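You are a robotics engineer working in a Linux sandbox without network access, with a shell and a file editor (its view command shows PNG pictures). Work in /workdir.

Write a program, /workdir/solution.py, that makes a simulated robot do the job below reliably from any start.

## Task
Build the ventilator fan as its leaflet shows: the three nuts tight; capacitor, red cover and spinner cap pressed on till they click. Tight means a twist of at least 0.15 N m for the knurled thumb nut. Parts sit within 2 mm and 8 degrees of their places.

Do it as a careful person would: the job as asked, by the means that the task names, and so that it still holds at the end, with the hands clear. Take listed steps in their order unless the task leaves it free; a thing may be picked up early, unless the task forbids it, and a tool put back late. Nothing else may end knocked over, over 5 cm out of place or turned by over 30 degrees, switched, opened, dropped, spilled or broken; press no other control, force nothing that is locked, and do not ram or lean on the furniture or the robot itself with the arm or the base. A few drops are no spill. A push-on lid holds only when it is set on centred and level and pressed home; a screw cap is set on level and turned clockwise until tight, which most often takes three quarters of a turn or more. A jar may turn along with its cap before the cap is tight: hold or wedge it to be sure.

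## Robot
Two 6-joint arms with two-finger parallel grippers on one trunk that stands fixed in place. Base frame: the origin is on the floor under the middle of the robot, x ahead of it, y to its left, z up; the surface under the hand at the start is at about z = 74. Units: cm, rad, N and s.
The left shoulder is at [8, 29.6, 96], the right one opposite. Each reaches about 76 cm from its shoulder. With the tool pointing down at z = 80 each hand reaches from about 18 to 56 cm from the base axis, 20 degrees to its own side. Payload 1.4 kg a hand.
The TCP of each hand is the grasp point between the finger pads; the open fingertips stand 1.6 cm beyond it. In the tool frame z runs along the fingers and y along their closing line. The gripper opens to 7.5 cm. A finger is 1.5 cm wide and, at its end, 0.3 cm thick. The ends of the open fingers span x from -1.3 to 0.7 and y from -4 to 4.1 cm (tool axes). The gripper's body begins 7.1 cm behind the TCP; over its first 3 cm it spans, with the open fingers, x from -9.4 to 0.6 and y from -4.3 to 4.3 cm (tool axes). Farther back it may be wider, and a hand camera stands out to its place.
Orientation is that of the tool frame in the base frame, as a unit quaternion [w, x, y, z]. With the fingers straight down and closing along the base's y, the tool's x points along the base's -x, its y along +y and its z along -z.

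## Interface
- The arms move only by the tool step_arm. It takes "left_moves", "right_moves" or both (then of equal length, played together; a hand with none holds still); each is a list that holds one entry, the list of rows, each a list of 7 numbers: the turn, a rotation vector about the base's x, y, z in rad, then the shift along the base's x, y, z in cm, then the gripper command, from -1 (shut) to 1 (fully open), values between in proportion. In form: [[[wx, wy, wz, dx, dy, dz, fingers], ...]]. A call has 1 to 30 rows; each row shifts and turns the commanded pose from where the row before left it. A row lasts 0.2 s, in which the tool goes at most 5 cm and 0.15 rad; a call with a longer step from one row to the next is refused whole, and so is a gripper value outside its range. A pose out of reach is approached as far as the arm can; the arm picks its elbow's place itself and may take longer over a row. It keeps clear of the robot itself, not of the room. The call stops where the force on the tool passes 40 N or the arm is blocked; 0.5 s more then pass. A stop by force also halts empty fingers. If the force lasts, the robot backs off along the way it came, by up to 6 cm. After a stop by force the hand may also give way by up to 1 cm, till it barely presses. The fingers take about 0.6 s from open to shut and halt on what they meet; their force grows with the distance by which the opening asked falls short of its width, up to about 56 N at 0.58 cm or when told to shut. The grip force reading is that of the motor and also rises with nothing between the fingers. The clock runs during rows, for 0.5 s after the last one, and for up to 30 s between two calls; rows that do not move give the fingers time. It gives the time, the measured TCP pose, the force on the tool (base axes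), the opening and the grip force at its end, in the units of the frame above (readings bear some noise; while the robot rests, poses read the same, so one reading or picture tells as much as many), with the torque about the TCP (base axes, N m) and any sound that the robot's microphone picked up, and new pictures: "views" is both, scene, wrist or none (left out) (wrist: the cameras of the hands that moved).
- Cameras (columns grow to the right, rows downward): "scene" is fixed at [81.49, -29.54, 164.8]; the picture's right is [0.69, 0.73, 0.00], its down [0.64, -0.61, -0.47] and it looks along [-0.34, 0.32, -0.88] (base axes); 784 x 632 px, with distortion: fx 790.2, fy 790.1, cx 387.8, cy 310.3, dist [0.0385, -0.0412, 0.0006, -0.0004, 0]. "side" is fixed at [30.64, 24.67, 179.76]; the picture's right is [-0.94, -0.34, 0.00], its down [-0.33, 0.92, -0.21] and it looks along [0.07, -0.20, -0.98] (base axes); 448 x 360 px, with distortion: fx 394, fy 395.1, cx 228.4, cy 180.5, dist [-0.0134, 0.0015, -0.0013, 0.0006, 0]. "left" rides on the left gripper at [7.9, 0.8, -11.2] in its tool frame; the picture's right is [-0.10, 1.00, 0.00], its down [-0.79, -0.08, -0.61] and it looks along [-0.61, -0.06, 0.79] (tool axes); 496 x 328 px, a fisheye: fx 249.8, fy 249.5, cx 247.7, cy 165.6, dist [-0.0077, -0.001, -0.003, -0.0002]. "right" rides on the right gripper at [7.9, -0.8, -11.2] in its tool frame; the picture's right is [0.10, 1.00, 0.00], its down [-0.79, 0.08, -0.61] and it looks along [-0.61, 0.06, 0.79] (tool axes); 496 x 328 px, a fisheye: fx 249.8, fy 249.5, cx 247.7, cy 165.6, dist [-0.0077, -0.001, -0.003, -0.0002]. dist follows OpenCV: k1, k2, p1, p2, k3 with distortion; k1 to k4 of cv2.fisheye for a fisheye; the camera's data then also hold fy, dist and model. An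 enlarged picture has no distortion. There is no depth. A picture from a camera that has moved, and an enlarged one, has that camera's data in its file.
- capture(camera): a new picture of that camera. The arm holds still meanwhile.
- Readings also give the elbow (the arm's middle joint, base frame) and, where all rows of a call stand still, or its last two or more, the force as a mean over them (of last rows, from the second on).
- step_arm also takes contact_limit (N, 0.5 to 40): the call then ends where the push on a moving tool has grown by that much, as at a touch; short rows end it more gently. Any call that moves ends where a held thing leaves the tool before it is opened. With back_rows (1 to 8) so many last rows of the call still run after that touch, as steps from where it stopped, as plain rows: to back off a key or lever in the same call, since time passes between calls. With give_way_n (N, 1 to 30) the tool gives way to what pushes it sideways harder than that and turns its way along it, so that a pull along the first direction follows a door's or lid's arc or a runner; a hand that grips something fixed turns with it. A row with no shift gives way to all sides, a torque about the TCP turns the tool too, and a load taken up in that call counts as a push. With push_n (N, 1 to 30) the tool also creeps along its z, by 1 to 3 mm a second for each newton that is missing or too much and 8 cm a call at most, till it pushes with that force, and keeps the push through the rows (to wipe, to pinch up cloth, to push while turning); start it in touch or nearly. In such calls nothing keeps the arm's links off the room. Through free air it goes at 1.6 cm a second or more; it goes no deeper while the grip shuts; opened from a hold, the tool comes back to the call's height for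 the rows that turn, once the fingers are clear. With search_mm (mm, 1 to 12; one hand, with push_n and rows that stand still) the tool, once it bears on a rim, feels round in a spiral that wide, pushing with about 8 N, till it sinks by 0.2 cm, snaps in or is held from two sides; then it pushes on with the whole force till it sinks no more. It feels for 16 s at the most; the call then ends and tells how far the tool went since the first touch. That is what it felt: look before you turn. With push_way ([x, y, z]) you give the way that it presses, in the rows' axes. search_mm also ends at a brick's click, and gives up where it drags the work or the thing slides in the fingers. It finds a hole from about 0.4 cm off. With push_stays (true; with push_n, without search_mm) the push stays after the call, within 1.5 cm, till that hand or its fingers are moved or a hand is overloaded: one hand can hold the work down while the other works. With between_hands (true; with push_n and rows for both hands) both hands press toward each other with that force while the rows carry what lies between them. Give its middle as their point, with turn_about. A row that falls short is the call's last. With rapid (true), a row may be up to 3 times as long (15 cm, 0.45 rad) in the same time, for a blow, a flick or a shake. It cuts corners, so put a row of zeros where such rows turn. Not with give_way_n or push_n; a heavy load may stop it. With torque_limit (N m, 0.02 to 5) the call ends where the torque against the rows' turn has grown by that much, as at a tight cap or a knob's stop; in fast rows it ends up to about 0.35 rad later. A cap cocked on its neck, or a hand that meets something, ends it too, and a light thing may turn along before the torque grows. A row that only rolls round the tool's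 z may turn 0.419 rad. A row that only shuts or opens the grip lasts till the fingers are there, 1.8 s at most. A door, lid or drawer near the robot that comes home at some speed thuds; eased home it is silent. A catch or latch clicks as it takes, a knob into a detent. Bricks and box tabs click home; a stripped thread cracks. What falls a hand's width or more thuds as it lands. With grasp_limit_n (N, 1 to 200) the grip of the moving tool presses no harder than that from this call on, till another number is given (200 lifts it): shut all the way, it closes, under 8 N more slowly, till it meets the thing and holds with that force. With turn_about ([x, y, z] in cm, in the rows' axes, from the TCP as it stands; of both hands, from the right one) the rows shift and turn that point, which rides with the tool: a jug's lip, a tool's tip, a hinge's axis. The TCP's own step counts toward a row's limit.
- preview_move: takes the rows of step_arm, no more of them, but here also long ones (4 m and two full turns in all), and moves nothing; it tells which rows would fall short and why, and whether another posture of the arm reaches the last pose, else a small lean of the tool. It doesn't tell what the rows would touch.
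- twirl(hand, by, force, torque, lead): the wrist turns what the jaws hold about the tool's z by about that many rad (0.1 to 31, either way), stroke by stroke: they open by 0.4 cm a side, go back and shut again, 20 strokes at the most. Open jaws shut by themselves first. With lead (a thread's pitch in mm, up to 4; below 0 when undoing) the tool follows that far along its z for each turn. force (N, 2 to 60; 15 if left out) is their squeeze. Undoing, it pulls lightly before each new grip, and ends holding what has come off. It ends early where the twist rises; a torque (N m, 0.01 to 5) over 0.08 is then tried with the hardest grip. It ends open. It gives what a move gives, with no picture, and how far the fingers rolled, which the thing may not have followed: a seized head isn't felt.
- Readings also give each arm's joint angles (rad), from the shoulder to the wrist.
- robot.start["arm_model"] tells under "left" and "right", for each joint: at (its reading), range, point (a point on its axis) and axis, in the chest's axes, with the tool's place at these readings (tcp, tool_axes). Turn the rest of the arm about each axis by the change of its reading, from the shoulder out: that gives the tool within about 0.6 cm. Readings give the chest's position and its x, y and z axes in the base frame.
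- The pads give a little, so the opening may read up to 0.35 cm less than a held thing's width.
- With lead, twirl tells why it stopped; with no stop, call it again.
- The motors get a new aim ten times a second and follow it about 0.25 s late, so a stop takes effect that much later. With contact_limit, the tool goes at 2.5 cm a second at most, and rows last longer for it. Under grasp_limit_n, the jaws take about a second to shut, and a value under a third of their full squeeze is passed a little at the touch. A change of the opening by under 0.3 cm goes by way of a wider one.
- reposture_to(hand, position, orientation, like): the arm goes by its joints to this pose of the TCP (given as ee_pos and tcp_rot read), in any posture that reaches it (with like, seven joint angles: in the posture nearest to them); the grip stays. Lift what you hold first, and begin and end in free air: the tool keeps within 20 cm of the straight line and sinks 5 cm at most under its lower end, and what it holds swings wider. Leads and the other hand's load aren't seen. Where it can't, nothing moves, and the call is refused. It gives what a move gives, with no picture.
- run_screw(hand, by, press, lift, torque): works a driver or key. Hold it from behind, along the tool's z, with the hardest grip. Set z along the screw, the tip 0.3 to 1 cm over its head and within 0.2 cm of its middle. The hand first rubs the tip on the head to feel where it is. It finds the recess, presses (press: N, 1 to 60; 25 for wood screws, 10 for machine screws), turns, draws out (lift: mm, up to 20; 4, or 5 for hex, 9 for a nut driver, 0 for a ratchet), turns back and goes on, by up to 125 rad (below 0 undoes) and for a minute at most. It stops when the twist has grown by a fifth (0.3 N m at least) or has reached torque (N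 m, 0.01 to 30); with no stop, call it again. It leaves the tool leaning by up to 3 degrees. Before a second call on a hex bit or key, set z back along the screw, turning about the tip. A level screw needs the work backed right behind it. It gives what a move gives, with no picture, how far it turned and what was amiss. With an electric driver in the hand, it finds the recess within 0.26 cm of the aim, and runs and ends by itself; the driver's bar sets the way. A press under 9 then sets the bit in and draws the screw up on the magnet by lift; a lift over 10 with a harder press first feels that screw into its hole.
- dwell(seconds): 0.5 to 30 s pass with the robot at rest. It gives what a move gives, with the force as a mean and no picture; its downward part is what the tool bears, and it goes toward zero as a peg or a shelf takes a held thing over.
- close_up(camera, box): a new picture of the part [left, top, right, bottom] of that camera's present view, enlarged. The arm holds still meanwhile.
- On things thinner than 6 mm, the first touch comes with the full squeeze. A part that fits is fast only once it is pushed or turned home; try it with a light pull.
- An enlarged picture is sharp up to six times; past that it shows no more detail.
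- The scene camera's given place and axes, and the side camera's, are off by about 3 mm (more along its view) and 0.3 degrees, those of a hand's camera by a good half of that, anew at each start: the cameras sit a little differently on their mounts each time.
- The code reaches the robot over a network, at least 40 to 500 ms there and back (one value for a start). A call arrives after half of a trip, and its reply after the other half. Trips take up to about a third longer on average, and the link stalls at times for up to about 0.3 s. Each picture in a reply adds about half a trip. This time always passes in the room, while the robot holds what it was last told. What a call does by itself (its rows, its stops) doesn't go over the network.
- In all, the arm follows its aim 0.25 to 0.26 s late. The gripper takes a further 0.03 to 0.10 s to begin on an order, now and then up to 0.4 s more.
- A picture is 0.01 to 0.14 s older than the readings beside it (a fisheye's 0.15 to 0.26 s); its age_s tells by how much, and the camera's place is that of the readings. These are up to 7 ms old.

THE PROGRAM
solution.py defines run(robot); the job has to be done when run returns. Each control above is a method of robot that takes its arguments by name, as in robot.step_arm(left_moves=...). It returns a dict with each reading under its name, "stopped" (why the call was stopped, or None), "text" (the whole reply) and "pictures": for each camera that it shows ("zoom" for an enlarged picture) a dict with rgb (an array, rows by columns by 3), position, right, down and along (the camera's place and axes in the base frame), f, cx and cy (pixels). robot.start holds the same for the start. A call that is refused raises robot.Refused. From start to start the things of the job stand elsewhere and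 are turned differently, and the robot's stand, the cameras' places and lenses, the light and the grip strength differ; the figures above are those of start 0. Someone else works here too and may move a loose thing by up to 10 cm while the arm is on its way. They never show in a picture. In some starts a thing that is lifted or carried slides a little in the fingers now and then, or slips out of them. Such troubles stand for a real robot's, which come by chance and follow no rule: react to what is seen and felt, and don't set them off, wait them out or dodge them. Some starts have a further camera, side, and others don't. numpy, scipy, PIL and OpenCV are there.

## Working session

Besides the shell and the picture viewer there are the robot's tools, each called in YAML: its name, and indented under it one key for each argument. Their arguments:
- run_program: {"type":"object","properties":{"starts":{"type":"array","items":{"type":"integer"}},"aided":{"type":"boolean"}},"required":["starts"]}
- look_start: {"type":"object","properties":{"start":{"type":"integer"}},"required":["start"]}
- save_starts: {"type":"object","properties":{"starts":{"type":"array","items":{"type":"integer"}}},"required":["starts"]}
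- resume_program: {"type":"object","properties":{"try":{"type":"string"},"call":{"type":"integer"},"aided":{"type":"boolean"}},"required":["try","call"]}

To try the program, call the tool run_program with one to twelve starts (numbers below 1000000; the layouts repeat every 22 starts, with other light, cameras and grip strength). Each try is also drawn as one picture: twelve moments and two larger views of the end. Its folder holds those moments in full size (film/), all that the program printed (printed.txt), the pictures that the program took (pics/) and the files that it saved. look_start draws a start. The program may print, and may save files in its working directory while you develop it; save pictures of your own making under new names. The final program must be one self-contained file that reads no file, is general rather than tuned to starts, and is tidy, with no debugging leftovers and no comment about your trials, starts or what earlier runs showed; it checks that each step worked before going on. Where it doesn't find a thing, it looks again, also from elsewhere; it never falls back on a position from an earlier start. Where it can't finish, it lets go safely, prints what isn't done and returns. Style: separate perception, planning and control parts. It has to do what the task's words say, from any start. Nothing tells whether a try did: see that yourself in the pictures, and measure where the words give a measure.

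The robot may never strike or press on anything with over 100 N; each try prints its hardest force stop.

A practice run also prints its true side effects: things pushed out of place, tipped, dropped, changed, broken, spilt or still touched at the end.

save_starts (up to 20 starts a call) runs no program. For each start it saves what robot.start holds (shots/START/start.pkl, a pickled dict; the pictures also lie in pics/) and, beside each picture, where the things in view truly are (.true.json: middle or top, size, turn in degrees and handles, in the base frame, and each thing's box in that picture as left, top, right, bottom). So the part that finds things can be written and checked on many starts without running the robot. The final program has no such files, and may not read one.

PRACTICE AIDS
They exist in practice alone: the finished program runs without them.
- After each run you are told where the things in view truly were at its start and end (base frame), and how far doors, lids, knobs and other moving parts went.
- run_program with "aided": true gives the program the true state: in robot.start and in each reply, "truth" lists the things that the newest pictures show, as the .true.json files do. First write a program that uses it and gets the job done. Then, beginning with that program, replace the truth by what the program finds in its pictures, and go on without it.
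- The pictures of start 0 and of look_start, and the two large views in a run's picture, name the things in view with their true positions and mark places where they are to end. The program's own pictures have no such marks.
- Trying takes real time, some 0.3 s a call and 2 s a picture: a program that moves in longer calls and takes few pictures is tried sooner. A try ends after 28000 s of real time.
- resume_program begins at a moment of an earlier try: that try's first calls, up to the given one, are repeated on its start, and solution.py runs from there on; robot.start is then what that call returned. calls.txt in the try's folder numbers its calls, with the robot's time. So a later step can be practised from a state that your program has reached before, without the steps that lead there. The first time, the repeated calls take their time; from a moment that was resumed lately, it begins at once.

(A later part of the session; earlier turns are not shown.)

```bash
cd /workdir; cat src/a_geometry.py src/b_solids.py src/c_robot.py src/d_parts.py
```

```text
"""Builds the ventilator fan that the leaflet shows.

Units are cm, rad, N and s. A pose is a 4 x 4 matrix. The file has four parts: models of the
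robot and the things, perception, planning, and control.
"""
import functools
import itertools

import cv2
import numpy as np
from scipy.spatial import ConvexHull
from scipy.spatial.transform import Rotation

cv2.setNumThreads(1)

# ======================================================================================
# Geometry
# ======================================================================================

TABLE = 74.0
EX, EY, EZ = np.eye(3)


def rot(vector):
    return cv2.Rodrigues(np.asarray(vector, float))[0]


def rotvec(matrix):
    skew = 0.5 * np.array([matrix[2, 1] - matrix[1, 2], matrix[0, 2] - matrix[2, 0], matrix[1, 0] - matrix[0, 1]])
    cosine = (np.trace(matrix[:3, :3]) - 1) / 2
    if cosine < -0.9:
        return Rotation.from_matrix(matrix[:3, :3]).as_rotvec()
    return unit(skew) * np.arctan2(norm(skew), cosine)


def pose(turn=None, place=(0, 0, 0)):
    result = np.eye(4)
    if turn is not None:
        result[:3, :3] = turn
    result[:3, 3] = place
    return result


def upright(x, y, z, yaw=0.0):
    return pose(rot([0, 0, yaw]), (x, y, z))


def inverse(at):
    return pose(at[:3, :3].T, -at[:3, :3].T @ at[:3, 3])


def carry(at, points):
    return np.asarray(points, float) @ at[:3, :3].T + at[:3, 3]


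def shifted(at, shift):
    return pose(at[:3, :3], at[:3, 3] + shift)


def turned(at, vector, about):
    turn = rot(vector)
    return pose(turn @ at[:3, :3], about + turn @ (at[:3, 3] - about))


def nudged(at, offset):
    """A pose after a shift and a turn about its own origin, six numbers in the outer axes."""
    return pose(rot(offset[3:]) @ at[:3, :3], at[:3, 3] + offset[:3])


def offset_between(start, end):
    return np.concatenate([end[:3, 3] - start[:3, 3], rotvec(end[:3, :3] @ start[:3, :3].T)])


def spread_of(shifts, turns, axes=np.eye(3), pivot=np.zeros(3)):
    """The covariance of a pose that may shift along the axes and turn about a point beside its origin."""
    slopes = np.block([[axes, np.cross(pivot, axes.T).T], [np.zeros((3, 3)), axes]])
    return slopes * np.square(np.concatenate([np.broadcast_to(v, 3) for v in (shifts, turns)])) @ slopes.T


def norm(vector):
    return np.sqrt(np.square(vector).sum(-1))


def unit(vector):
    vector = np.asarray(vector, float)
    return vector / np.maximum(norm(vector), 1e-12)[..., None]


def wrap(angle, period=2 * np.pi):
    return (angle + period / 2) % period - period / 2


def yaw_of(at):
    return np.arctan2(at[1, 0] - at[0, 1], at[0, 0] + at[1, 1])


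def swing(start, end):
    """The least turn that takes one unit vector to another, as a rotation vector."""
    axis = np.cross(start, end)
    return unit(axis) * np.arctan2(norm(axis), start @ end)


def angle_between(first, second):
    return np.arctan2(norm(np.cross(first, second)), first @ second)


# ======================================================================================
# Solids: they give the edges that a camera sees, ray hits and distances
# ======================================================================================

def strung(corners, spacing):
    """Points along the line through some corners."""
    return np.vstack([np.linspace(a, b, 1 + int(norm(b - a) / spacing), endpoint=False)
                      for a, b in itertools.pairwise(corners)])


class Lathe:
    """A solid of revolution about a vertical axis. The profile (r, z) runs anticlockwise."""

    def __init__(self, profile, colour, x=0.0, y=0.0, smooth=(), blind=(), weight=1.0):
        self.profile = np.array(profile, float)
        self.colours = [colour] * len(profile) if isinstance(colour, str) else list(colour)
        self.origin = np.array([x, y, 0.0])
        self.smooth, self.blind, self.weight = set(smooth), set(blind), weight
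        self.steps = np.roll(self.profile, -1, 0) - self.profile
        self.normals = unit(self.steps[:, ::-1] * [1, -1])
        (self.bore, self.low), (self.radius, self.high) = self.profile.min(0), self.profile.max(0)
        self.middle = self.origin + EZ * (self.low + self.high) / 2
        self.reach = np.hypot(self.radius, (self.high - self.low) / 2)

    def edges(self, eye, spacing):
        eye = eye - self.origin
        for k, (r, z) in enumerate(self.profile):
            if r < 0.05 or k in self.blind:
                continue
            angles = np.linspace(0, 2 * np.pi, max(10, int(2 * np.pi * r / spacing)), endpoint=False)
            out = np.stack([np.cos(angles), np.sin(angles), 0 * angles], 1)
            points = out * r + EZ * z
            sight = eye - points
            before, after = (((out * n[0] + EZ * n[1]) * sight).sum(1) > 0
                             for n in (self.normals[k - 1], self.normals[k]))
            weights = np.where(before != after, 1.0, 0.0 if k in self.smooth else 0.5 * before)
            yield points + self.origin, np.cross(EZ, out), weights * self.weight
        across, bearing = np.hypot(*eye[:2]), np.arctan2(eye[1], eye[0])
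        for (r, z), step, normal in zip(self.profile, self.steps, self.normals):
            if normal[0] < 0.3:
                continue
            cosine = (normal[0] * r + normal[1] * (z - eye[2])) / (normal[0] * max(across, 1e-6))
            count = int(norm(step) / spacing + 0.5)
            if abs(cosine) >= 1 or not count:
                continue
            along = (np.arange(count)[:, None] + 0.5) / count
            for angle in (bearing + np.arccos(cosine), bearing - np.arccos(cosine)):
                out = np.array([np.cos(angle), np.sin(angle), 0])
                way = out * step[0] + EZ * step[1]
                yield (self.origin + out * r + EZ * z + along * way, np.tile(unit(way), (count, 1)),
                       np.full(count, self.weight))

    def cast(self, eye, rays):
        """Distance along each unit ray to its first hit, and the index of the face hit."""
        eye = eye - self.origin
        (r, z), (dr, dz) = self.profile.T, self.steps.T
        flat = np.abs(dz) < 1e-6
        slope = dr / np.where(flat, 1, dz)
        base, rise = r + slope * (eye[2] - z), rays[:, 2:]
        square, mixed = (rays[:, :2] ** 2).sum(1)[:, None], (rays[:, :2] @ eye[:2])[:, None]
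        a, b, c = square - (slope * rise) ** 2, mixed - base * slope * rise, eye[:2] @ eye[:2] - base ** 2
        with np.errstate(all="ignore"):
            root = np.sqrt(b * b - a * c)
            best = np.full(a.shape, np.inf)
            for t in ((-b - root) / a, (-b + root) / a):
                part = (eye[2] + t * rise - z) / dz
                best = np.where(~flat & (t > 0) & (part >= 0) & (part <= 1) & (t < best), t, best)
            t = (z - eye[2]) / rise
            part = (np.sqrt(square * t * t + 2 * mixed * t + eye[:2] @ eye[:2]) - r) / dr
            best = np.where(flat & (t > 0) & (part >= 0) & (part <= 1), t, best)
        return best.min(1), best.argmin(1)

    def distance(self, points):
        points = points - self.origin
        r = np.hypot(points[..., 0], points[..., 1])
        across = np.maximum(r - self.radius, self.bore - r) if self.bore > 1.0 else r - self.radius
        along = np.maximum(self.low - points[..., 2], points[..., 2] - self.high)
        return np.where((across > 0) & (along > 0), np.hypot(across, along), np.maximum(across, along))

    def outline(self):
        angles = np.linspace(0, 2 * np.pi, 16, endpoint=False)
        ring = np.stack([np.cos(angles), np.sin(angles), 0 * angles], 1)
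        return np.vstack([self.origin + ring * r + EZ * z for r, z in self.profile])

    def cloud(self):
        """Points on the surface, close enough together to tell when a finger meets it."""
        rings = []
        for r, _, z in strung(np.insert(np.vstack([self.profile, self.profile[:1]]), 1, 0, axis=1), 0.5):
            angles = np.linspace(0, 2 * np.pi, max(6, int(2 * np.pi * r / 0.4)), endpoint=False)
            rings.append(self.origin + np.stack([r * np.cos(angles), r * np.sin(angles), z + 0 * angles], 1))
        return np.vstack(rings)


class Hull:
    """A convex solid given by its corners. It hides and blocks, but shows no edges."""

    def __init__(self, corners, colour="dark"):
        self.corners = np.array(corners, float)
        self.planes = np.unique(ConvexHull(self.corners).equations.round(6), axis=0)
        self.colours = [colour] * len(self.planes)
        self.middle = (self.corners.min(0) + self.corners.max(0)) / 2
        self.reach = norm(self.corners - self.middle).max()

    def edges(self, eye, spacing):
        return []

    def cast(self, eye, rays):
        rate = rays @ self.planes[:, :3].T
        with np.errstate(all="ignore"):
            t = -(self.planes[:, :3] @ eye + self.planes[:, 3]) / np.where(rate == 0, 1e-12, rate)
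        entries = np.where(rate < 0, t, -np.inf)
        entry, leave = entries.max(1), np.where(rate >= 0, t, np.inf).min(1)
        return np.where((entry < leave) & (entry > 0), entry, np.inf), entries.argmax(1)

    def distance(self, points):
        return (points @ self.planes[:, :3].T + self.planes[:, 3]).max(-1)

    def outline(self):
        return self.corners


class Box(Hull):
    """A box with rounded edges."""

    def __init__(self, size, middle, colour="dark", yaw=0.0, bevel=0.0, weight=1.0):
        self.half, self.at = np.array(size) / 2.0, upright(*middle, yaw)
        self.bevel, self.weight = bevel, weight
        signs = np.array(list(itertools.product((-1, 1), repeat=3)))
        super().__init__(carry(self.at, signs * (self.half - 0.6 * bevel)), colour)

    def edges(self, eye, spacing):
        eye, core, axes = carry(inverse(self.at), eye), self.half - self.bevel, np.eye(3)
        for k, first, second in itertools.product(range(3), (-1, 1), (-1, 1)):
            faces = axes[(k + 1) % 3] * first, axes[(k + 2) % 3] * second
            corner = (faces[0] + faces[1]) * core
            seen = [face @ (eye - corner) > self.bevel for face in faces]
            count = int(2 * core[k] / spacing + 0.5)
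            if not any(seen) or not count or not self.weight:
                continue
            out = unit(faces[0] + faces[1])
            if not all(seen):
                side = unit(np.cross(axes[k], eye - corner))
                out = side * np.sign(side @ out)
            along = (2 * np.arange(count)[:, None] + 1) / count - 1
            points = corner + out * self.bevel + along * core[k] * axes[k]
            yield (carry(self.at, points), np.tile(self.at[:3, k], (count, 1)),
                   np.full(count, self.weight * (0.4 if all(seen) else 1.0)))

    def distance(self, points):
        over = np.abs((points - self.at[:3, 3]) @ self.at[:3, :3]) - self.half
        return norm(np.maximum(over, 0)) + np.minimum(over.max(-1), 0)

    def cloud(self):
        return strung(self.corners[[0, 1, 3, 2, 0, 4, 5, 1, 5, 7, 3, 7, 6, 2, 6, 4]], 0.4)


class Sheet(Hull):
    """A thin sheet given by its outline."""

    def __init__(self, loop, colour):
        self.loop = np.array(loop, float)
        super().__init__(np.vstack([self.loop - 0.03 * EZ, self.loop + 0.03 * EZ]), colour)

    def edges(self, eye, spacing):
        for start, end in zip(self.loop, self.loop[1:]):
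            count = max(1, int(norm(end - start) / spacing + 0.5))
            along = (np.arange(count)[:, None] + 0.5) / count
            yield start + along * (end - start), np.tile(unit(end - start), (count, 1)), np.full(count, 0.5)

    def cloud(self):
        return strung(self.loop, 0.4)


class Body:
    """Solids at a pose."""

    def __init__(self, solids, at=None):
        self.solids, self.at = solids, np.eye(4) if at is None else at

    def cast(self, eye, rays):
        """Distance along each unit ray to its first hit, and the colour there."""
        eye, rays = carry(inverse(self.at), eye), rays @ self.at[:3, :3]
        nearest, colours = np.full(len(rays), np.inf), np.full(len(rays), "", object)
        for solid in self.solids:
            away = solid.middle - eye
            near = np.flatnonzero(away @ away - (rays @ away) ** 2 < solid.reach ** 2)
            if len(near):
                t, face = solid.cast(eye, rays[near])
                first = t < nearest[near]
                nearest[near[first]] = t[first]
                colours[near[first]] = np.array(solid.colours, object)[face[first]]
        return nearest, colours

    def distance(self, points):
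        points = (points - self.at[:3, 3]) @ self.at[:3, :3]
        return np.min([solid.distance(points) for solid in self.solids], 0)

    def outline(self):
        return carry(self.at, np.vstack([solid.outline() for solid in self.solids]))


# ======================================================================================
# Models: the arms and their grippers
# ======================================================================================

SIDES = {"left": 1.0, "right": -1.0}
LOWEST = np.array([-2.583, -1.535, 0.3, -1.535, 0.035, -2.059])
HIGHEST = np.array([3.019, 2.059, 3.054, 1.535, 3.106, 2.059])
UPPER_ARM, FOREARM, WRIST, HAND = 26.4, np.array([24.5, 0, 6.0]), 7.4, np.array([4.4, 0, 16.63])
DOWN = np.diag([-1.0, 1, -1])
FINGERTIP, WIDEST = 1.6, 7.5


def tool_turn(heading, tilt=0.0):
    """Fingers that close level and lean from straight down toward a heading."""
    return rot([0, 0, heading]) @ rot([0, -tilt, 0]) @ DOWN


class Linkage:
    """The six joints of one arm."""

    def __init__(self, side, chest):
        self.sign = SIDES[side]
        self.base = np.array(chest) + [6, 30 * self.sign, 0]

    def chain(self, q):
        """The tool's pose, and a point on each joint's axis."""
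        swivel = rot([0, 0, -self.sign * q[0]])
        shoulder = self.base + 2 * swivel[:, 0]
        elbow = shoulder + swivel @ [UPPER_ARM * np.sin(q[1]), 0, UPPER_ARM * np.cos(q[1])]
        wrist = elbow + swivel @ rot([0, q[1] + q[2] - np.pi / 2, 0]) @ FOREARM
        turn = swivel @ rot([0, q[1] + q[2] + q[3] - np.pi, 0])
        knuckle = wrist - WRIST * turn[:, 2]
        turn = turn @ rot([self.sign * (q[4] - np.pi / 2), 0, 0]) @ rot([0, 0, self.sign * q[5]]) @ DOWN
        return pose(turn, knuckle + turn @ HAND), np.array([self.base, shoulder, elbow, wrist, knuckle])

    def tool(self, q):
        return self.chain(q)[0]

    def joints(self, tool):
        """The joint angles for a pose of the tool, whatever their limits; None if it is too far."""
        x, y, z = tool[:3, 3] - tool[:3, :3] @ HAND - self.base
        swivel = np.arctan2(y, x)
        turn = rot([0, 0, -swivel]) @ tool[:3, :3] @ DOWN
        pitch, roll = np.arctan2(turn[0, 2], turn[2, 2]), np.arctan2(turn[1, 0], turn[1, 1])
        lean = -np.arcsin(np.clip(turn[1, 2], -1, 1))
        out, up, lower = np.hypot(x, y) - 2 + WRIST * np.sin(pitch), z + WRIST * np.cos(pitch), norm(FOREARM)
        cosine = (out ** 2 + up ** 2 - UPPER_ARM ** 2 - lower ** 2) / (2 * UPPER_ARM * lower)
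        if abs(cosine) > 1:
            return None
        bend = np.arccos(cosine)
        shoulder = np.arctan2(out, up) - np.arctan2(lower * np.sin(bend), UPPER_ARM + lower * cosine)
        elbow = bend + np.arctan2(FOREARM[2], FOREARM[0])
        return np.array([-self.sign * swivel, shoulder, elbow, pitch - shoulder - elbow + np.pi,
                         np.pi / 2 + self.sign * lean, self.sign * roll])

    def loads(self, q):
        """Roughly the torques of the arm's own weight on its three level joints, in N m."""
        tool, points = self.chain(q)
        out = unit(points[1] - points[0])
        masses = np.array([points[2], points[3], (points[4] + tool[:3, 3]) / 2]) @ out
        return np.array([0.1 * (masses[k:] - points[k + 1] @ out).sum() for k in range(3)])


def limit_margin(q):
    return min((q - LOWEST).min(), (HIGHEST - q).min())


FINGER_SECTIONS = [(FINGERTIP, -0.55, 0.22), (-1.1, -3.2, 0.65), (-3.9, -6.0, 2.1), (-5.0, -9.4, 2.8),
                   (-6.6, -9.4, 2.8)]
PALM = [Box((10.2, 9.2, 2.4), (-4.5, 0, -7.8), weight=0), Box((7, 6, 14), (-5, 0, -16), weight=0)]
CAMERA_MOUNT = [Box((10, 2, 1.2), (3.5, 0, -12.2), weight=0),
                Hull([(x, y, z) for x, z in ((8.9, -10.4), (6.9, -12), (10.4, -12.4), (8.4, -13.9)) for y in (-2, 2)])]


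@functools.cache
def finger_solids(tenths):
    """Both fingers at an opening in mm; each section gives z, the least x and the thickness."""
    return [Hull([(x, side * (tenths / 20 + y), z) for z, least, thickness in pair
                  for x in (least, 0.6) for y in (0, thickness)])
            for pair in itertools.pairwise(FINGER_SECTIONS) for side in (-1, 1)]


def gripper_body(tool, opening):
    return Body(finger_solids(round(10 * opening)) + PALM, tool)


# ======================================================================================
# Models: the fan's parts. Each has its origin in the middle of its underside
# ======================================================================================

STUDS = [4.8 * np.array([np.cos(a), np.sin(a)]) for a in np.radians([-90, 30, 150])]
CLIP, HOLDER = (-6.2, -4.8), (5.8, -5.2)


def sleeve(bore, radius, low, high, colour, x=0.0, y=0.0, chamfer=0.0, **options):
    profile = [(bore, low), (radius, low), (radius, high), (bore, high)]
    if chamfer:
        profile[2:] = [(radius, high), (bore + chamfer, high), (bore, high - chamfer)]
    return Lathe(profile, colour, x, y, **options)


def ears(low, high, bore, colour):
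    solids = []
    for x, y in STUDS:
        solids.append(sleeve(bore, 0.75, low, high, colour, x, y))
        solids.append(Box((1.2, 1.1, high - low), (0.8 * x, 0.8 * y, (low + high) / 2), colour,
                          np.arctan2(y, x), weight=0))
    return solids


class Kind:
    """What all things of one sort share.

    period is the turn about z after which they look the same (0 for any turn). bands are the places
    for the fingers: the width there, and from which height to which.
    """

    def __init__(self, name, solids, period=0.0, bands=(), two_ended=False):
        self.name, self.solids, self.period, self.bands, self.two_ended = name, solids, period, bands, two_ended
        self.outline = Body(solids).outline()
        self.height, self.radius = self.outline[:, 2].max(), norm(self.outline[:, :2]).max()
        self.middle = EZ * self.height / 2
        self.cloud = np.vstack([solid.cloud() for solid in solids])


FRAME = Kind("frame", [
    Box((17, 15, 0.3), (0, 0, 0.55), "plate", bevel=0.08),
    Box((5.0, 1.6, 0.01), (0, 5.83, 0.705), "white"),
    Lathe([(2.75, 0.7), (3.34, 0.7), (3.34, 2.85), (3.03, 2.85), (3.03, 2.4), (2.75, 2.4)], "grey", blind=[0]),
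    sleeve(1.54, 2.75, 0.7, 0.9, "grey", blind=[0, 1]),
    Lathe([(1.21, 0.7), (1.54, 0.7), (1.54, 1.79), (1.29, 1.79), (1.21, 1.71)], "grey", blind=[0, 1]),
    sleeve(0.58, 1.21, 0.7, 1.2, "grey", blind=[0, 1]),
    sleeve(1.28, 1.53, 0.7, 2.1, "black", *CLIP, chamfer=0.13),
    Box((3.18, 2.2, 0.97), (*HOLDER, 1.185), "brown", bevel=0.03),
    Box((2.48, 1.3, 0.01), (*HOLDER, 1.675), "brown"),
    *ears(0.7, 1.4, 0.0, "grey"),
    *(Lathe([(0, 1.4), (0.22, 1.4), (0.22, 6.55), (0.1, 6.7), (0, 6.7)], "steel", *stud) for stud in STUDS),
    sleeve(0, 0.5, 0, 0.4, "grey", weight=0),
], 2 * np.pi, [(6.7, 1.3, 2.85)])
BOARD = Kind("board", [
    Box((27.05, 16.25, 1.2), (0, 0, 0.6), "wood", bevel=0.1),
    sleeve(0.48, 1.58, 1.2, 2.05, "brown", 10.5),
    *(sleeve(0, 0.2, 1.2, 2.7, "steel", 5.1, y) for y in (-5.4, 0, 5.4)),
    *(sleeve(0, 0.22, 1.2, 1.7, "steel", *at) for at in ((-5.7, -5.4), (-5.7, 0), (-5.7, 5.4), (-0.3, 5.4))),
], 2 * np.pi)
CAPACITOR = Kind("capacitor", [
    Lathe([(0, 0), (1.26, 0), (1.26, 4.83), (1.12, 5.0), (0, 5.0)], "white"),
], bands=[(2.5, 2.2, 4.8)])
FUSE = Kind("fuse carrier", [Box((2.4, 1.2, 2.0), (0, 0, 1.0), "white", bevel=0.1)], np.pi, [((2.4, 1.2), 0.85, 2.0)])
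COVER = Kind("red cover", [Box((3.9, 2.9, 3.1), (0, 0, 1.55), "red", bevel=0.25)], np.pi, [((3.9, 2.9), 1.0, 2.9)])
TUBE = Kind("tube", [sleeve(0.27, 0.6, 0, 4.0, "black", chamfer=0.08)], bands=[(1.2, 1.5, 4.0)], two_ended=True)
BEARING = Kind("bearing", [
    Lathe([(0.42, 0), (0.6, 0), (0.95, 0), (1.2, 0), (1.2, 0.75), (1.15, 0.8), (0.95, 0.8), (0.6, 0.8), (0.47, 0.8),
           (0.42, 0.75)], ["steel", "red", "steel", "steel", "steel", "steel", "red", "steel", "steel", "steel"]),
], bands=[(2.4, 0.3, 0.8)], two_ended=True)
STATOR = Kind("stator", [
    sleeve(1.75, 3.0, 0.78, 3.02, "iron"),
    Lathe([(1.9, 3.05), (2.6, 3.05), (2.61, 3.44), (2.5, 3.7), (2.25, 3.8), (2.0, 3.7), (1.89, 3.44)], "copper",
          smooth=range(7), blind=[0, 1]),
    sleeve(1.9, 2.6, 0, 0.75, "copper", weight=0),
], bands=[(6.0, 1.6, 3.0)], two_ended=True)
ROTOR = Kind("rotor", [
    sleeve(0, 0.39, 0, 1.46, "steel", blind=[2]),
    sleeve(0, 1.636, 1.46, 3.47, "steel"),
    sleeve(0, 0.39, 3.47, 6.27, "steel"),
    Lathe([(0, 6.27), (0.288, 6.27), (0.288, 9.9), (0.2, 10), (0, 10)], "steel"),
], bands=[(0.78, 4.7, 6.2), (0.58, 6.7, 9.8)])
SPACER = Kind("nylon spacer", [sleeve(0.42, 0.75, 0, 1.0, "white", chamfer=0.06)], bands=[(1.5, 0.25, 1.0)],
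              two_ended=True)
SHIELD = Kind("end shield", [
    sleeve(1.2, 3.35, 0, 1.57, "grey", blind=[0, 3]),
    sleeve(0.57, 1.58, 1.57, 2.75, "grey", blind=[0]),
    *ears(1.25, 1.6, 0.28, "grey"),
], 2 * np.pi / 3, [(3.16, 1.8, 2.75)])
NUT = Kind("nut", [
    Lathe([(0.26, 0), (0.7, 0), (0.7, 0.42), (1.09, 0.42), (1.09, 1.4), (0.26, 1.4)], "brass"),
], bands=[(2.2, 0.45, 1.4)])
COLLAR = Kind("collar", [sleeve(0.315, 0.9, 0, 0.9, "orange", chamfer=0.05)], bands=[(1.8, 0.2, 0.9)], two_ended=True)
BLADE = [(1.3, -0.58, 0.25), (3.73, -1.73, 0.25), (4.95, -2.12, 0.25), (5.83, -1.6, 0.25), (6.2, 0, 0.7),
         (5.83, 1.6, 1.15), (4.95, 2.12, 1.15), (3.73, 1.73, 1.15), (1.3, 0.58, 1.15)]
PROPELLER = Kind("propeller", [
    Lathe([(0.31, 0), (1.49, 0), (1.49, 2.12), (1.41, 2.2), (0.31, 2.2)], "teal"),
    *(Sheet(carry(upright(0, 0, 0, k * 2 * np.pi / 5), BLADE), "teal") for k in range(5)),
], 2 * np.pi / 5, [(3.0, 1.35, 2.2)])
CAP = Kind("spinner cap", [
    Lathe([(0, 0), (1.1, 0), (1.1, 1.1), (0.89, 1.55), (0.18, 1.98), (0, 1.98)], "white", smooth=[2, 3, 4]),
], bands=[(2.2, 0.25, 1.1)])


class Thing(Body):
    """One thing in the room. error is how far off its place may be; fitted are the parts that it bears."""

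    def __init__(self, kind, at, error=0.4):
        super().__init__(kind.solids, at)
        self.kind, self.error, self.fitted = kind, error, []

    @property
    def middle(self):
        return carry(self.at, self.kind.middle)

    @property
    def tilt(self):
        return angle_between(self.at[:3, 2], EZ)

    def outline(self):
        return carry(self.at, self.kind.outline)


class Step:
    """A part's place on the frame.

    gates are its heights where it meets what guides it in. lean is how far the hand may lean, short how
    far over its seat the fingers may leave it, and rim the opening at which they can press on its top.
    """

    def __init__(self, kind, place, gates, rim, period=0.0, lean=0.0, short=0.0, on_shaft=False, clicks=False):
        self.kind, self.place, self.gates = kind, pose(None, place), [gate - place[2] for gate in gates]
        self.rim, self.period, self.lean, self.short = rim, period, lean, short
        self.on_shaft, self.clicks = on_shaft, clicks
        self.thing = None


def leaflet():
    foot, shoulder, tip = 1.13, 7.4, 11.13
    return [
        Step(CAPACITOR, (*CLIP, 0.8), [2.1], 0.6, clicks=True),
        Step(FUSE, (*HOLDER, 1.1), [1.67], 0.2, np.pi),
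        Step(COVER, (*HOLDER, 0.7), [3.1, 1.67], 1.0, np.pi, clicks=True),
        *(Step(TUBE, (*stud, 1.4), [6.7], 0.7, short=0.5) for stud in STUDS),
        Step(BEARING, (0, 0, 1.2), [1.79], 1.5, short=0.5),
        Step(STATOR, (0, 0, 1.62), [2.85, 2.07], 4.3),
        Step(ROTOR, (0, 0, foot), [3.98, 3.2, 2.0], 1.4, lean=0.9),
        Step(SPACER, (0, 0, foot + 3.47), [tip, shoulder], 1.0, short=1.0, on_shaft=True),
        Step(BEARING, (0, 0, foot + 4.47), [tip, shoulder], 1.5, short=0.5, on_shaft=True),
        Step(SHIELD, (0, 0, 4.17), [tip - 1.4, 5.45], 2.0, 2 * np.pi / 3, on_shaft=True),
        *(Step(NUT, (*stud, 5.77), [6.7], 1.2) for stud in STUDS),
        Step(COLLAR, (0, 0, shoulder), [tip], 1.0, short=0.5, on_shaft=True),
        Step(PROPELLER, (0, 0, shoulder + 0.9), [tip], 1.6, on_shaft=True),
        Step(CAP, (0, 0, shoulder + 3.1), [tip], 0.2, on_shaft=True, clicks=True),
    ]
```

```bash
cd /workdir; cat src/e_fitting.py src/f_calibration.py
```

```text
# ======================================================================================
# Perception: pictures, and models fitted to their edges
# ======================================================================================

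class View:
    """An undistorted picture and the pose of its camera (x right, y down, z along the view)."""

    def __init__(self, picture, at=None):
        self.rgb, self.f = picture["rgb"], picture["f"]
        self.centre = np.array([picture["cx"], picture["cy"]])
        self.size = np.array(self.rgb.shape[1::-1])
        self.at = camera_pose(picture) if at is None else at
        self.tensors = {}

    @property
    def eye(self):
        return self.at[:3, 3]

    def project(self, points):
        local = (np.asarray(points, float) - self.eye) @ self.at[:3, :3]
        return self.f * local[..., :2] / np.maximum(local[..., 2:], 1e-3) + self.centre

    def rays(self, pixels):
        flat = (np.asarray(pixels, float) - self.centre) / self.f
        return unit(flat @ self.at[:3, :2].T + self.at[:3, 2])

    def at_height(self, pixels, z):
        rays = self.rays(pixels)
        return self.eye + rays * ((z - self.eye[2]) / rays[..., 2:])

    def shows(self, pixels, margin=3):
        return ((pixels >= margin) & (pixels < self.size - 1 - margin)).all(-1)

    def scale(self, point):
        """Pixels for each cm at a point."""
        return self.f / max((point - self.eye) @ self.at[:3, 2], 1.0)

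    def tensor(self, blur):
        """The structure tensor of the colour gradients, and the brightness around."""
        if blur not in self.tensors:
            image = cv2.GaussianBlur(self.rgb.astype(np.float32), (0, 0), blur)
            grey = cv2.transform(image, np.full((1, 3), 1 / 3))
            image = cv2.transform(image, 1.8 * np.eye(3) - 0.8 / 3)
            gx, gy = (cv2.Sobel(image, cv2.CV_32F, *d, scale=blur / 8) for d in ((1, 0), (0, 1)))
            products = [cv2.transform(p, np.full((1, 3), 1 / 3)) for p in (gx * gx, gx * gy, gy * gy)]
            self.tensors[blur] = cv2.merge(products + [cv2.GaussianBlur(grey, (0, 0), 2 * blur) + 24])
        return self.tensors[blur]

    def edge_strength(self, pixels, normals, blur):
        """The step in colour across the normals, and its worth from 0 to 1.

        pixels has one row of places for each normal.
        """
        pixels = pixels.astype(np.float32)
        xx, xy, yy, level = cv2.split(cv2.remap(self.tensor(blur), pixels, None, cv2.INTER_LINEAR))
        nx, ny = normals.astype(np.float32).T[..., None]
        across = xx * nx * nx + 2 * xy * nx * ny + yy * ny * ny
        step = np.sqrt(np.maximum(across - 4 * (xx + yy - across), 0))
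        return step, step / (step + 0.07 * level + 1e-6)


def camera_pose(picture):
    axes = np.column_stack([picture["right"], picture["down"], picture["along"]])
    return pose(Rotation.from_matrix(axes).as_matrix(), picture["position"])


class Edges:
    """Points on the edges of a body that one view shows, in the body's own frame."""

    def __init__(self, view, body, others=(), pitch=6.0):
        self.view = view
        spacing = pitch / view.scale(body.at[:3, 3])
        eye = carry(inverse(body.at), view.eye)
        found = [edge for solid in body.solids for edge in solid.edges(eye, spacing)]
        points, tangents, weights = (np.concatenate(column) for column in zip(*found))
        keep = weights > 0
        points, tangents, weights = points[keep], tangents[keep], weights[keep]
        world = carry(body.at, points)
        rays, lengths = unit(world - view.eye), norm(world - view.eye)
        keep = body.cast(view.eye, rays)[0] > lengths - 0.12
        whole = weights[keep].sum()
        keep &= view.shows(view.project(world))
        for other in others:
            keep[keep] = other.cast(view.eye, rays[keep])[0] > lengths[keep] - 0.12
        self.points, self.tangents, self.weights = points[keep], tangents[keep], weights[keep]
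        self.share = self.weights.sum() / max(whole, 1e-9)

    def in_picture(self, at):
        world = carry(at, self.points)
        pixels = self.view.project(world)
        along = unit(self.view.project(world + 0.01 * self.tangents @ at[:3, :3].T) - pixels)
        return world, pixels, along[:, ::-1] * [1, -1]

    def match(self, at, reach):
        """For each point the offset to the likeliest edge along its normal, and that edge's worth."""
        world, pixels, normals = self.in_picture(at)
        blur = 0.9 if reach < 5 else 1.6
        stride = max(1.0, reach / 8)
        offsets = np.arange(-int(2 * reach / stride) - 1, int(2 * reach / stride) + 2) * stride
        step, worth = self.view.edge_strength(pixels[:, None] + offsets[:, None] * normals[:, None], normals, blur)
        before, here, after = step[:, :-2], step[:, 1:-1], step[:, 2:]
        worth = worth[:, 1:-1] * ((here >= before) & (here > after))
        best = (worth * np.exp(-0.5 * (offsets[1:-1] / reach) ** 2)).argmax(1)
        pick = np.arange(len(best)), best
        bend = np.minimum(before[pick] - 2 * here[pick] + after[pick], -1e-9)
        fraction = np.clip(0.5 * (before[pick] - after[pick]) / bend, -0.5, 0.5)
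        return world, normals, offsets[1:-1][best] + stride * fraction, worth[pick]

    def score(self, at, tolerance=1.5):
        """From 0 to 1: how well the picture bears the edges out."""
        if not len(self.points):
            return 0.0
        _, _, offsets, worth = self.match(at, tolerance)
        return float((self.weights * worth * np.exp(-0.5 * (offsets / tolerance) ** 2)).sum() / self.weights.sum())

    def best_shifts(self, at, reach, count=1):
        """The shifts in the picture, up to reach pixels, at which the edges fit best."""
        _, pixels, normals = self.in_picture(at)
        some = slice(None, None, max(1, len(pixels) // 160))
        pixels, normals, weights = pixels[some], normals[some], self.weights[some]
        steps = np.arange(-int(reach / 3), int(reach / 3) + 1) * 3.0
        shifts = np.stack(np.meshgrid(steps, steps), -1).reshape(-1, 2)
        scores = weights @ self.view.edge_strength(pixels[:, None] + shifts, normals, 1.6)[1] / weights.sum()
        found = []
        for _ in range(count):
            best = scores.argmax()
            found.append((scores[best], shifts[best]))
            scores[norm(shifts - shifts[best]) < 8] = -1
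        return found


class Fit:
    def __init__(self, at, score, share, spread):
        self.at, self.score, self.share, self.spread = at, score, share, spread


def fit_pose(views, body, prior, spread, others=(), reach=8.0):
    """Moves a body till its edges lie on those of the pictures, staying as near the prior as its spread asks."""
    at, stiffness = body.at, np.linalg.inv(spread)
    system = stiffness
    reaches = [r for r in reach * 0.7 ** np.arange(12) if r > 1.6] + [1.5, 1.5]
    for step, radius in enumerate(reaches):
        if step in (0, len(reaches) // 2):
            edges = [Edges(view, Body(body.solids, at), others) for view in views]
            edges = [e for e in edges if len(e.points) > 5]
            if not edges:
                return Fit(at, 0.0, 0.0, spread)
        rows, offsets, weights = [], [], []
        for e in edges:
            world, normals, offset, worth = e.match(at, radius)
            local = (world - e.view.eye) @ e.view.at[:3, :3]
            depth = local[:, 2:]
            slope = np.hstack([normals, -(normals * local[:, :2]).sum(1, keepdims=True) / depth])
            slope = slope * e.view.f / depth @ e.view.at[:3, :3].T
            rows.append(np.hstack([slope, np.cross(world - at[:3, 3], slope)]))
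            offsets.append(offset)
            weights.append(e.weights * worth ** 2)
        rows, offsets, weights = np.vstack(rows), np.concatenate(offsets), np.concatenate(weights)
        away, move = offset_between(prior, at), np.zeros(6)
        for _ in range(4):
            trust = weights / (1 + ((offsets - rows @ move) / (0.6 * radius)) ** 2) ** 2 / (2 + radius ** 2)
            system = rows.T * trust @ rows + stiffness
            move = np.linalg.solve(system, rows.T @ (trust * offsets) - stiffness @ away)
        at = nudged(at, move)
    total = sum(e.weights.sum() for e in edges)
    score = sum(e.score(at) * e.weights.sum() for e in edges) / total
    return Fit(at, score, max(e.share for e in edges), np.linalg.inv(system))


def search_pose(views, body, spread, others=(), tries=3):
    """As fit_pose, for a body that may appear many pixels off in the first view."""
    view, prior = views[0], body.at
    edges = Edges(view, body, others)
    if len(edges.points) < 8:
        return Fit(prior, 0.0, 0.0, spread)
    middle = carry(prior, edges.points.mean(0))
    slopes = np.hstack([np.eye(3), np.cross(np.eye(3), middle - prior[:3, 3]).T])
    slopes = np.column_stack([view.project(middle + 0.01 * step) - view.project(middle) for step in slopes.T]) / 0.01
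    in_picture = slopes @ spread @ slopes.T
    reach = np.clip(3 * np.sqrt(np.linalg.eigvalsh(in_picture)[-1]), 9, 130)
    fits = []
    for _, shift in edges.best_shifts(prior, reach, tries):
        start = nudged(prior, spread @ slopes.T @ np.linalg.solve(in_picture, shift))
        fits.append(fit_pose(views, Body(body.solids, start), prior, spread, others))
    return max(fits, key=lambda fit: fit.score * min(1, fit.share / edges.share))


# ======================================================================================
# Perception: where a hand truly is
# ======================================================================================

class Calibration:
    """Learns from the hand's pictures how the true hand lies off its readings (a Kalman filter).

    The state: joint offsets, sag of the level joints, the base's error, the camera mount's error,
    and the error in the pose of the thing last seen.
    """

    OFFSETS, SAG, BASE, MOUNT, THING = slice(0, 6), slice(6, 9), slice(9, 15), slice(15, 21), slice(21, 27)

    def __init__(self, linkage, mount):
        self.linkage, self.mount = linkage, mount
        self.state = np.zeros(27)
        self.state[self.SAG] = 0.002
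        self.spread = np.diag(np.square([0.05] * 6 + [0.0015] * 3 + [0.6, 0.6, 0.15] + [0.002] * 3
                                        + [0.15] * 3 + [0.003] * 3 + [1] * 6))
        self.last_seen = None

    def _bent(self, q, state):
        return state[self.OFFSETS] + np.r_[0, state[self.SAG] * self.linkage.loads(q), 0, 0]

    def _stand(self, state):
        return nudged(pose(None, self.linkage.base), state[self.BASE]) @ pose(None, -self.linkage.base)

    def tool(self, q, state=None):
        state = self.state if state is None else state
        return self._stand(state) @ self.linkage.tool(q + self._bent(q, state))

    def lens(self, state=None):
        """The camera's pose in the tool's frame."""
        return nudged(self.mount, (self.state if state is None else state)[self.MOUNT])

    def readings(self, tool, margin=0.02):
        """The joint readings at which the true tool has a pose; None if it is out of reach."""
        true = self.linkage.joints(inverse(self._stand(self.state)) @ tool)
        if true is None or limit_margin(true) < margin:
            return None
        q = true - self._bent(true - self.state[self.OFFSETS], self.state)
        return q if limit_margin(q) >= margin else None

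    def _as_seen(self, q, state):
        """The last seen thing's pose from the camera."""
        return inverse(self.tool(q, state) @ self.lens(state)) @ nudged(self.last_seen, state[self.THING])

    def _slopes(self, q, state, camera):
        here = camera @ self._as_seen(q, state)
        return here, np.column_stack([offset_between(here, camera @ self._as_seen(q, state + 1e-5 * step)) / 1e-5
                                      for step in np.eye(len(state))])

    def regard(self, at, spread):
        """Makes a thing the subject of the next pictures."""
        self.last_seen, self.state[self.THING] = at, 0
        self.spread[self.THING], self.spread[:, self.THING] = 0, 0
        self.spread[self.THING, self.THING] = spread

    def expect(self, q, noise):
        """The camera's pose, where the subject should appear, and the spread of that."""
        camera = self.tool(q) @ self.lens()
        here, slopes = self._slopes(q, self.state, camera)
        return camera, here, slopes @ self.spread @ slopes.T + noise

    def learn(self, q, camera, fit, noise):
        """Takes in where the subject did appear, and gives its pose."""
        state = self.state
        for _ in range(3):
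            here, slopes = self._slopes(q, state, camera)
            expected = slopes @ self.spread @ slopes.T + noise
            gain = self.spread @ slopes.T @ np.linalg.inv(expected)
            state = self.state + gain @ (offset_between(here, fit.at) + slopes @ (state - self.state))
        kept = np.eye(len(state)) - gain @ slopes
        self.state, self.spread = state, kept @ self.spread @ kept.T + gain @ (noise + fit.spread) @ gain.T
        return nudged(self.last_seen, state[self.THING])


def resting_spread(thing):
    """How a thing at rest may lie off its pose."""
    error, spin = thing.error, 0.3 * thing.error if thing.kind.period else 1e-3
    if thing.tilt < 0.1:
        return spread_of([error, error, 0.06], [0.002, 0.002, spin / max(1, thing.kind.radius / 2)])
    pivot = thing.middle - thing.at[:3, 3]
    if abs(thing.tilt - np.pi / 2) < 0.1:
        return spread_of([error, error, 0.08], [0.02, 0.02, 0.15], pivot=pivot)
    return spread_of([error, error, 0.25], 0.2, pivot=pivot)


def model_noise(thing, eye):
    """The error that a model's own flaws leave in a fitted pose."""
    sight = thing.middle - eye
    flaw = 0.015 / max(thing.kind.radius, thing.kind.height / 3)
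    axes = rot(swing(EZ, unit(sight)))
    return spread_of([0.02, 0.02, flaw * norm(sight)], flaw, axes, thing.middle - thing.at[:3, 3])


def locate(calibration, shot, thing, opening, others, again=False):
    """Corrects a thing's pose, and the calibration, from a hand's picture. It tells whether the thing is there."""
    picture, q = shot
    if not again:
        calibration.regard(thing.at, resting_spread(thing))
    noise = model_noise(thing, picture["position"]) + again * spread_of(0.06, 0.002)
    camera, expected, spread = calibration.expect(q, noise)
    others = [gripper_body(calibration.tool(q), opening), *others]
    fit = search_pose([View(picture, camera)], Body(thing.solids, expected), spread, others)
    offset = offset_between(expected, fit.at)
    if fit.score < 0.2 or fit.share < 0.15 or offset @ np.linalg.solve(spread, offset) > 40:
        return False
    thing.at, thing.error = calibration.learn(q, camera, fit, noise), 0.25
    return True


def sight(calibration, shot, body, spread, opening, others):
    """Fits a body to a hand's picture and leaves the calibration as it is."""
    picture, q = shot
    tool = calibration.tool(q)
    return search_pose([View(picture, tool @ calibration.lens())], body, spread, [gripper_body(tool, opening), *others])


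def locate_held(calibration, shot, thing, hold, opening, others):
    """The tool's pose in the frame of the thing that it holds; None if the picture does not show it."""
    tool = calibration.tool(shot[1])
    expected = tool @ inverse(hold)
    pinch = carry(tool, EZ) - expected[:3, 3]
    spread = spread_of([0.15, 0.1, 0.15], [0.01, 0.06, 0.01], tool[:3, :3], pinch)
    fit = sight(calibration, shot, Body(thing.solids, expected), spread, opening, others)
    return inverse(fit.at) @ tool if fit.score > 0.17 else None
```

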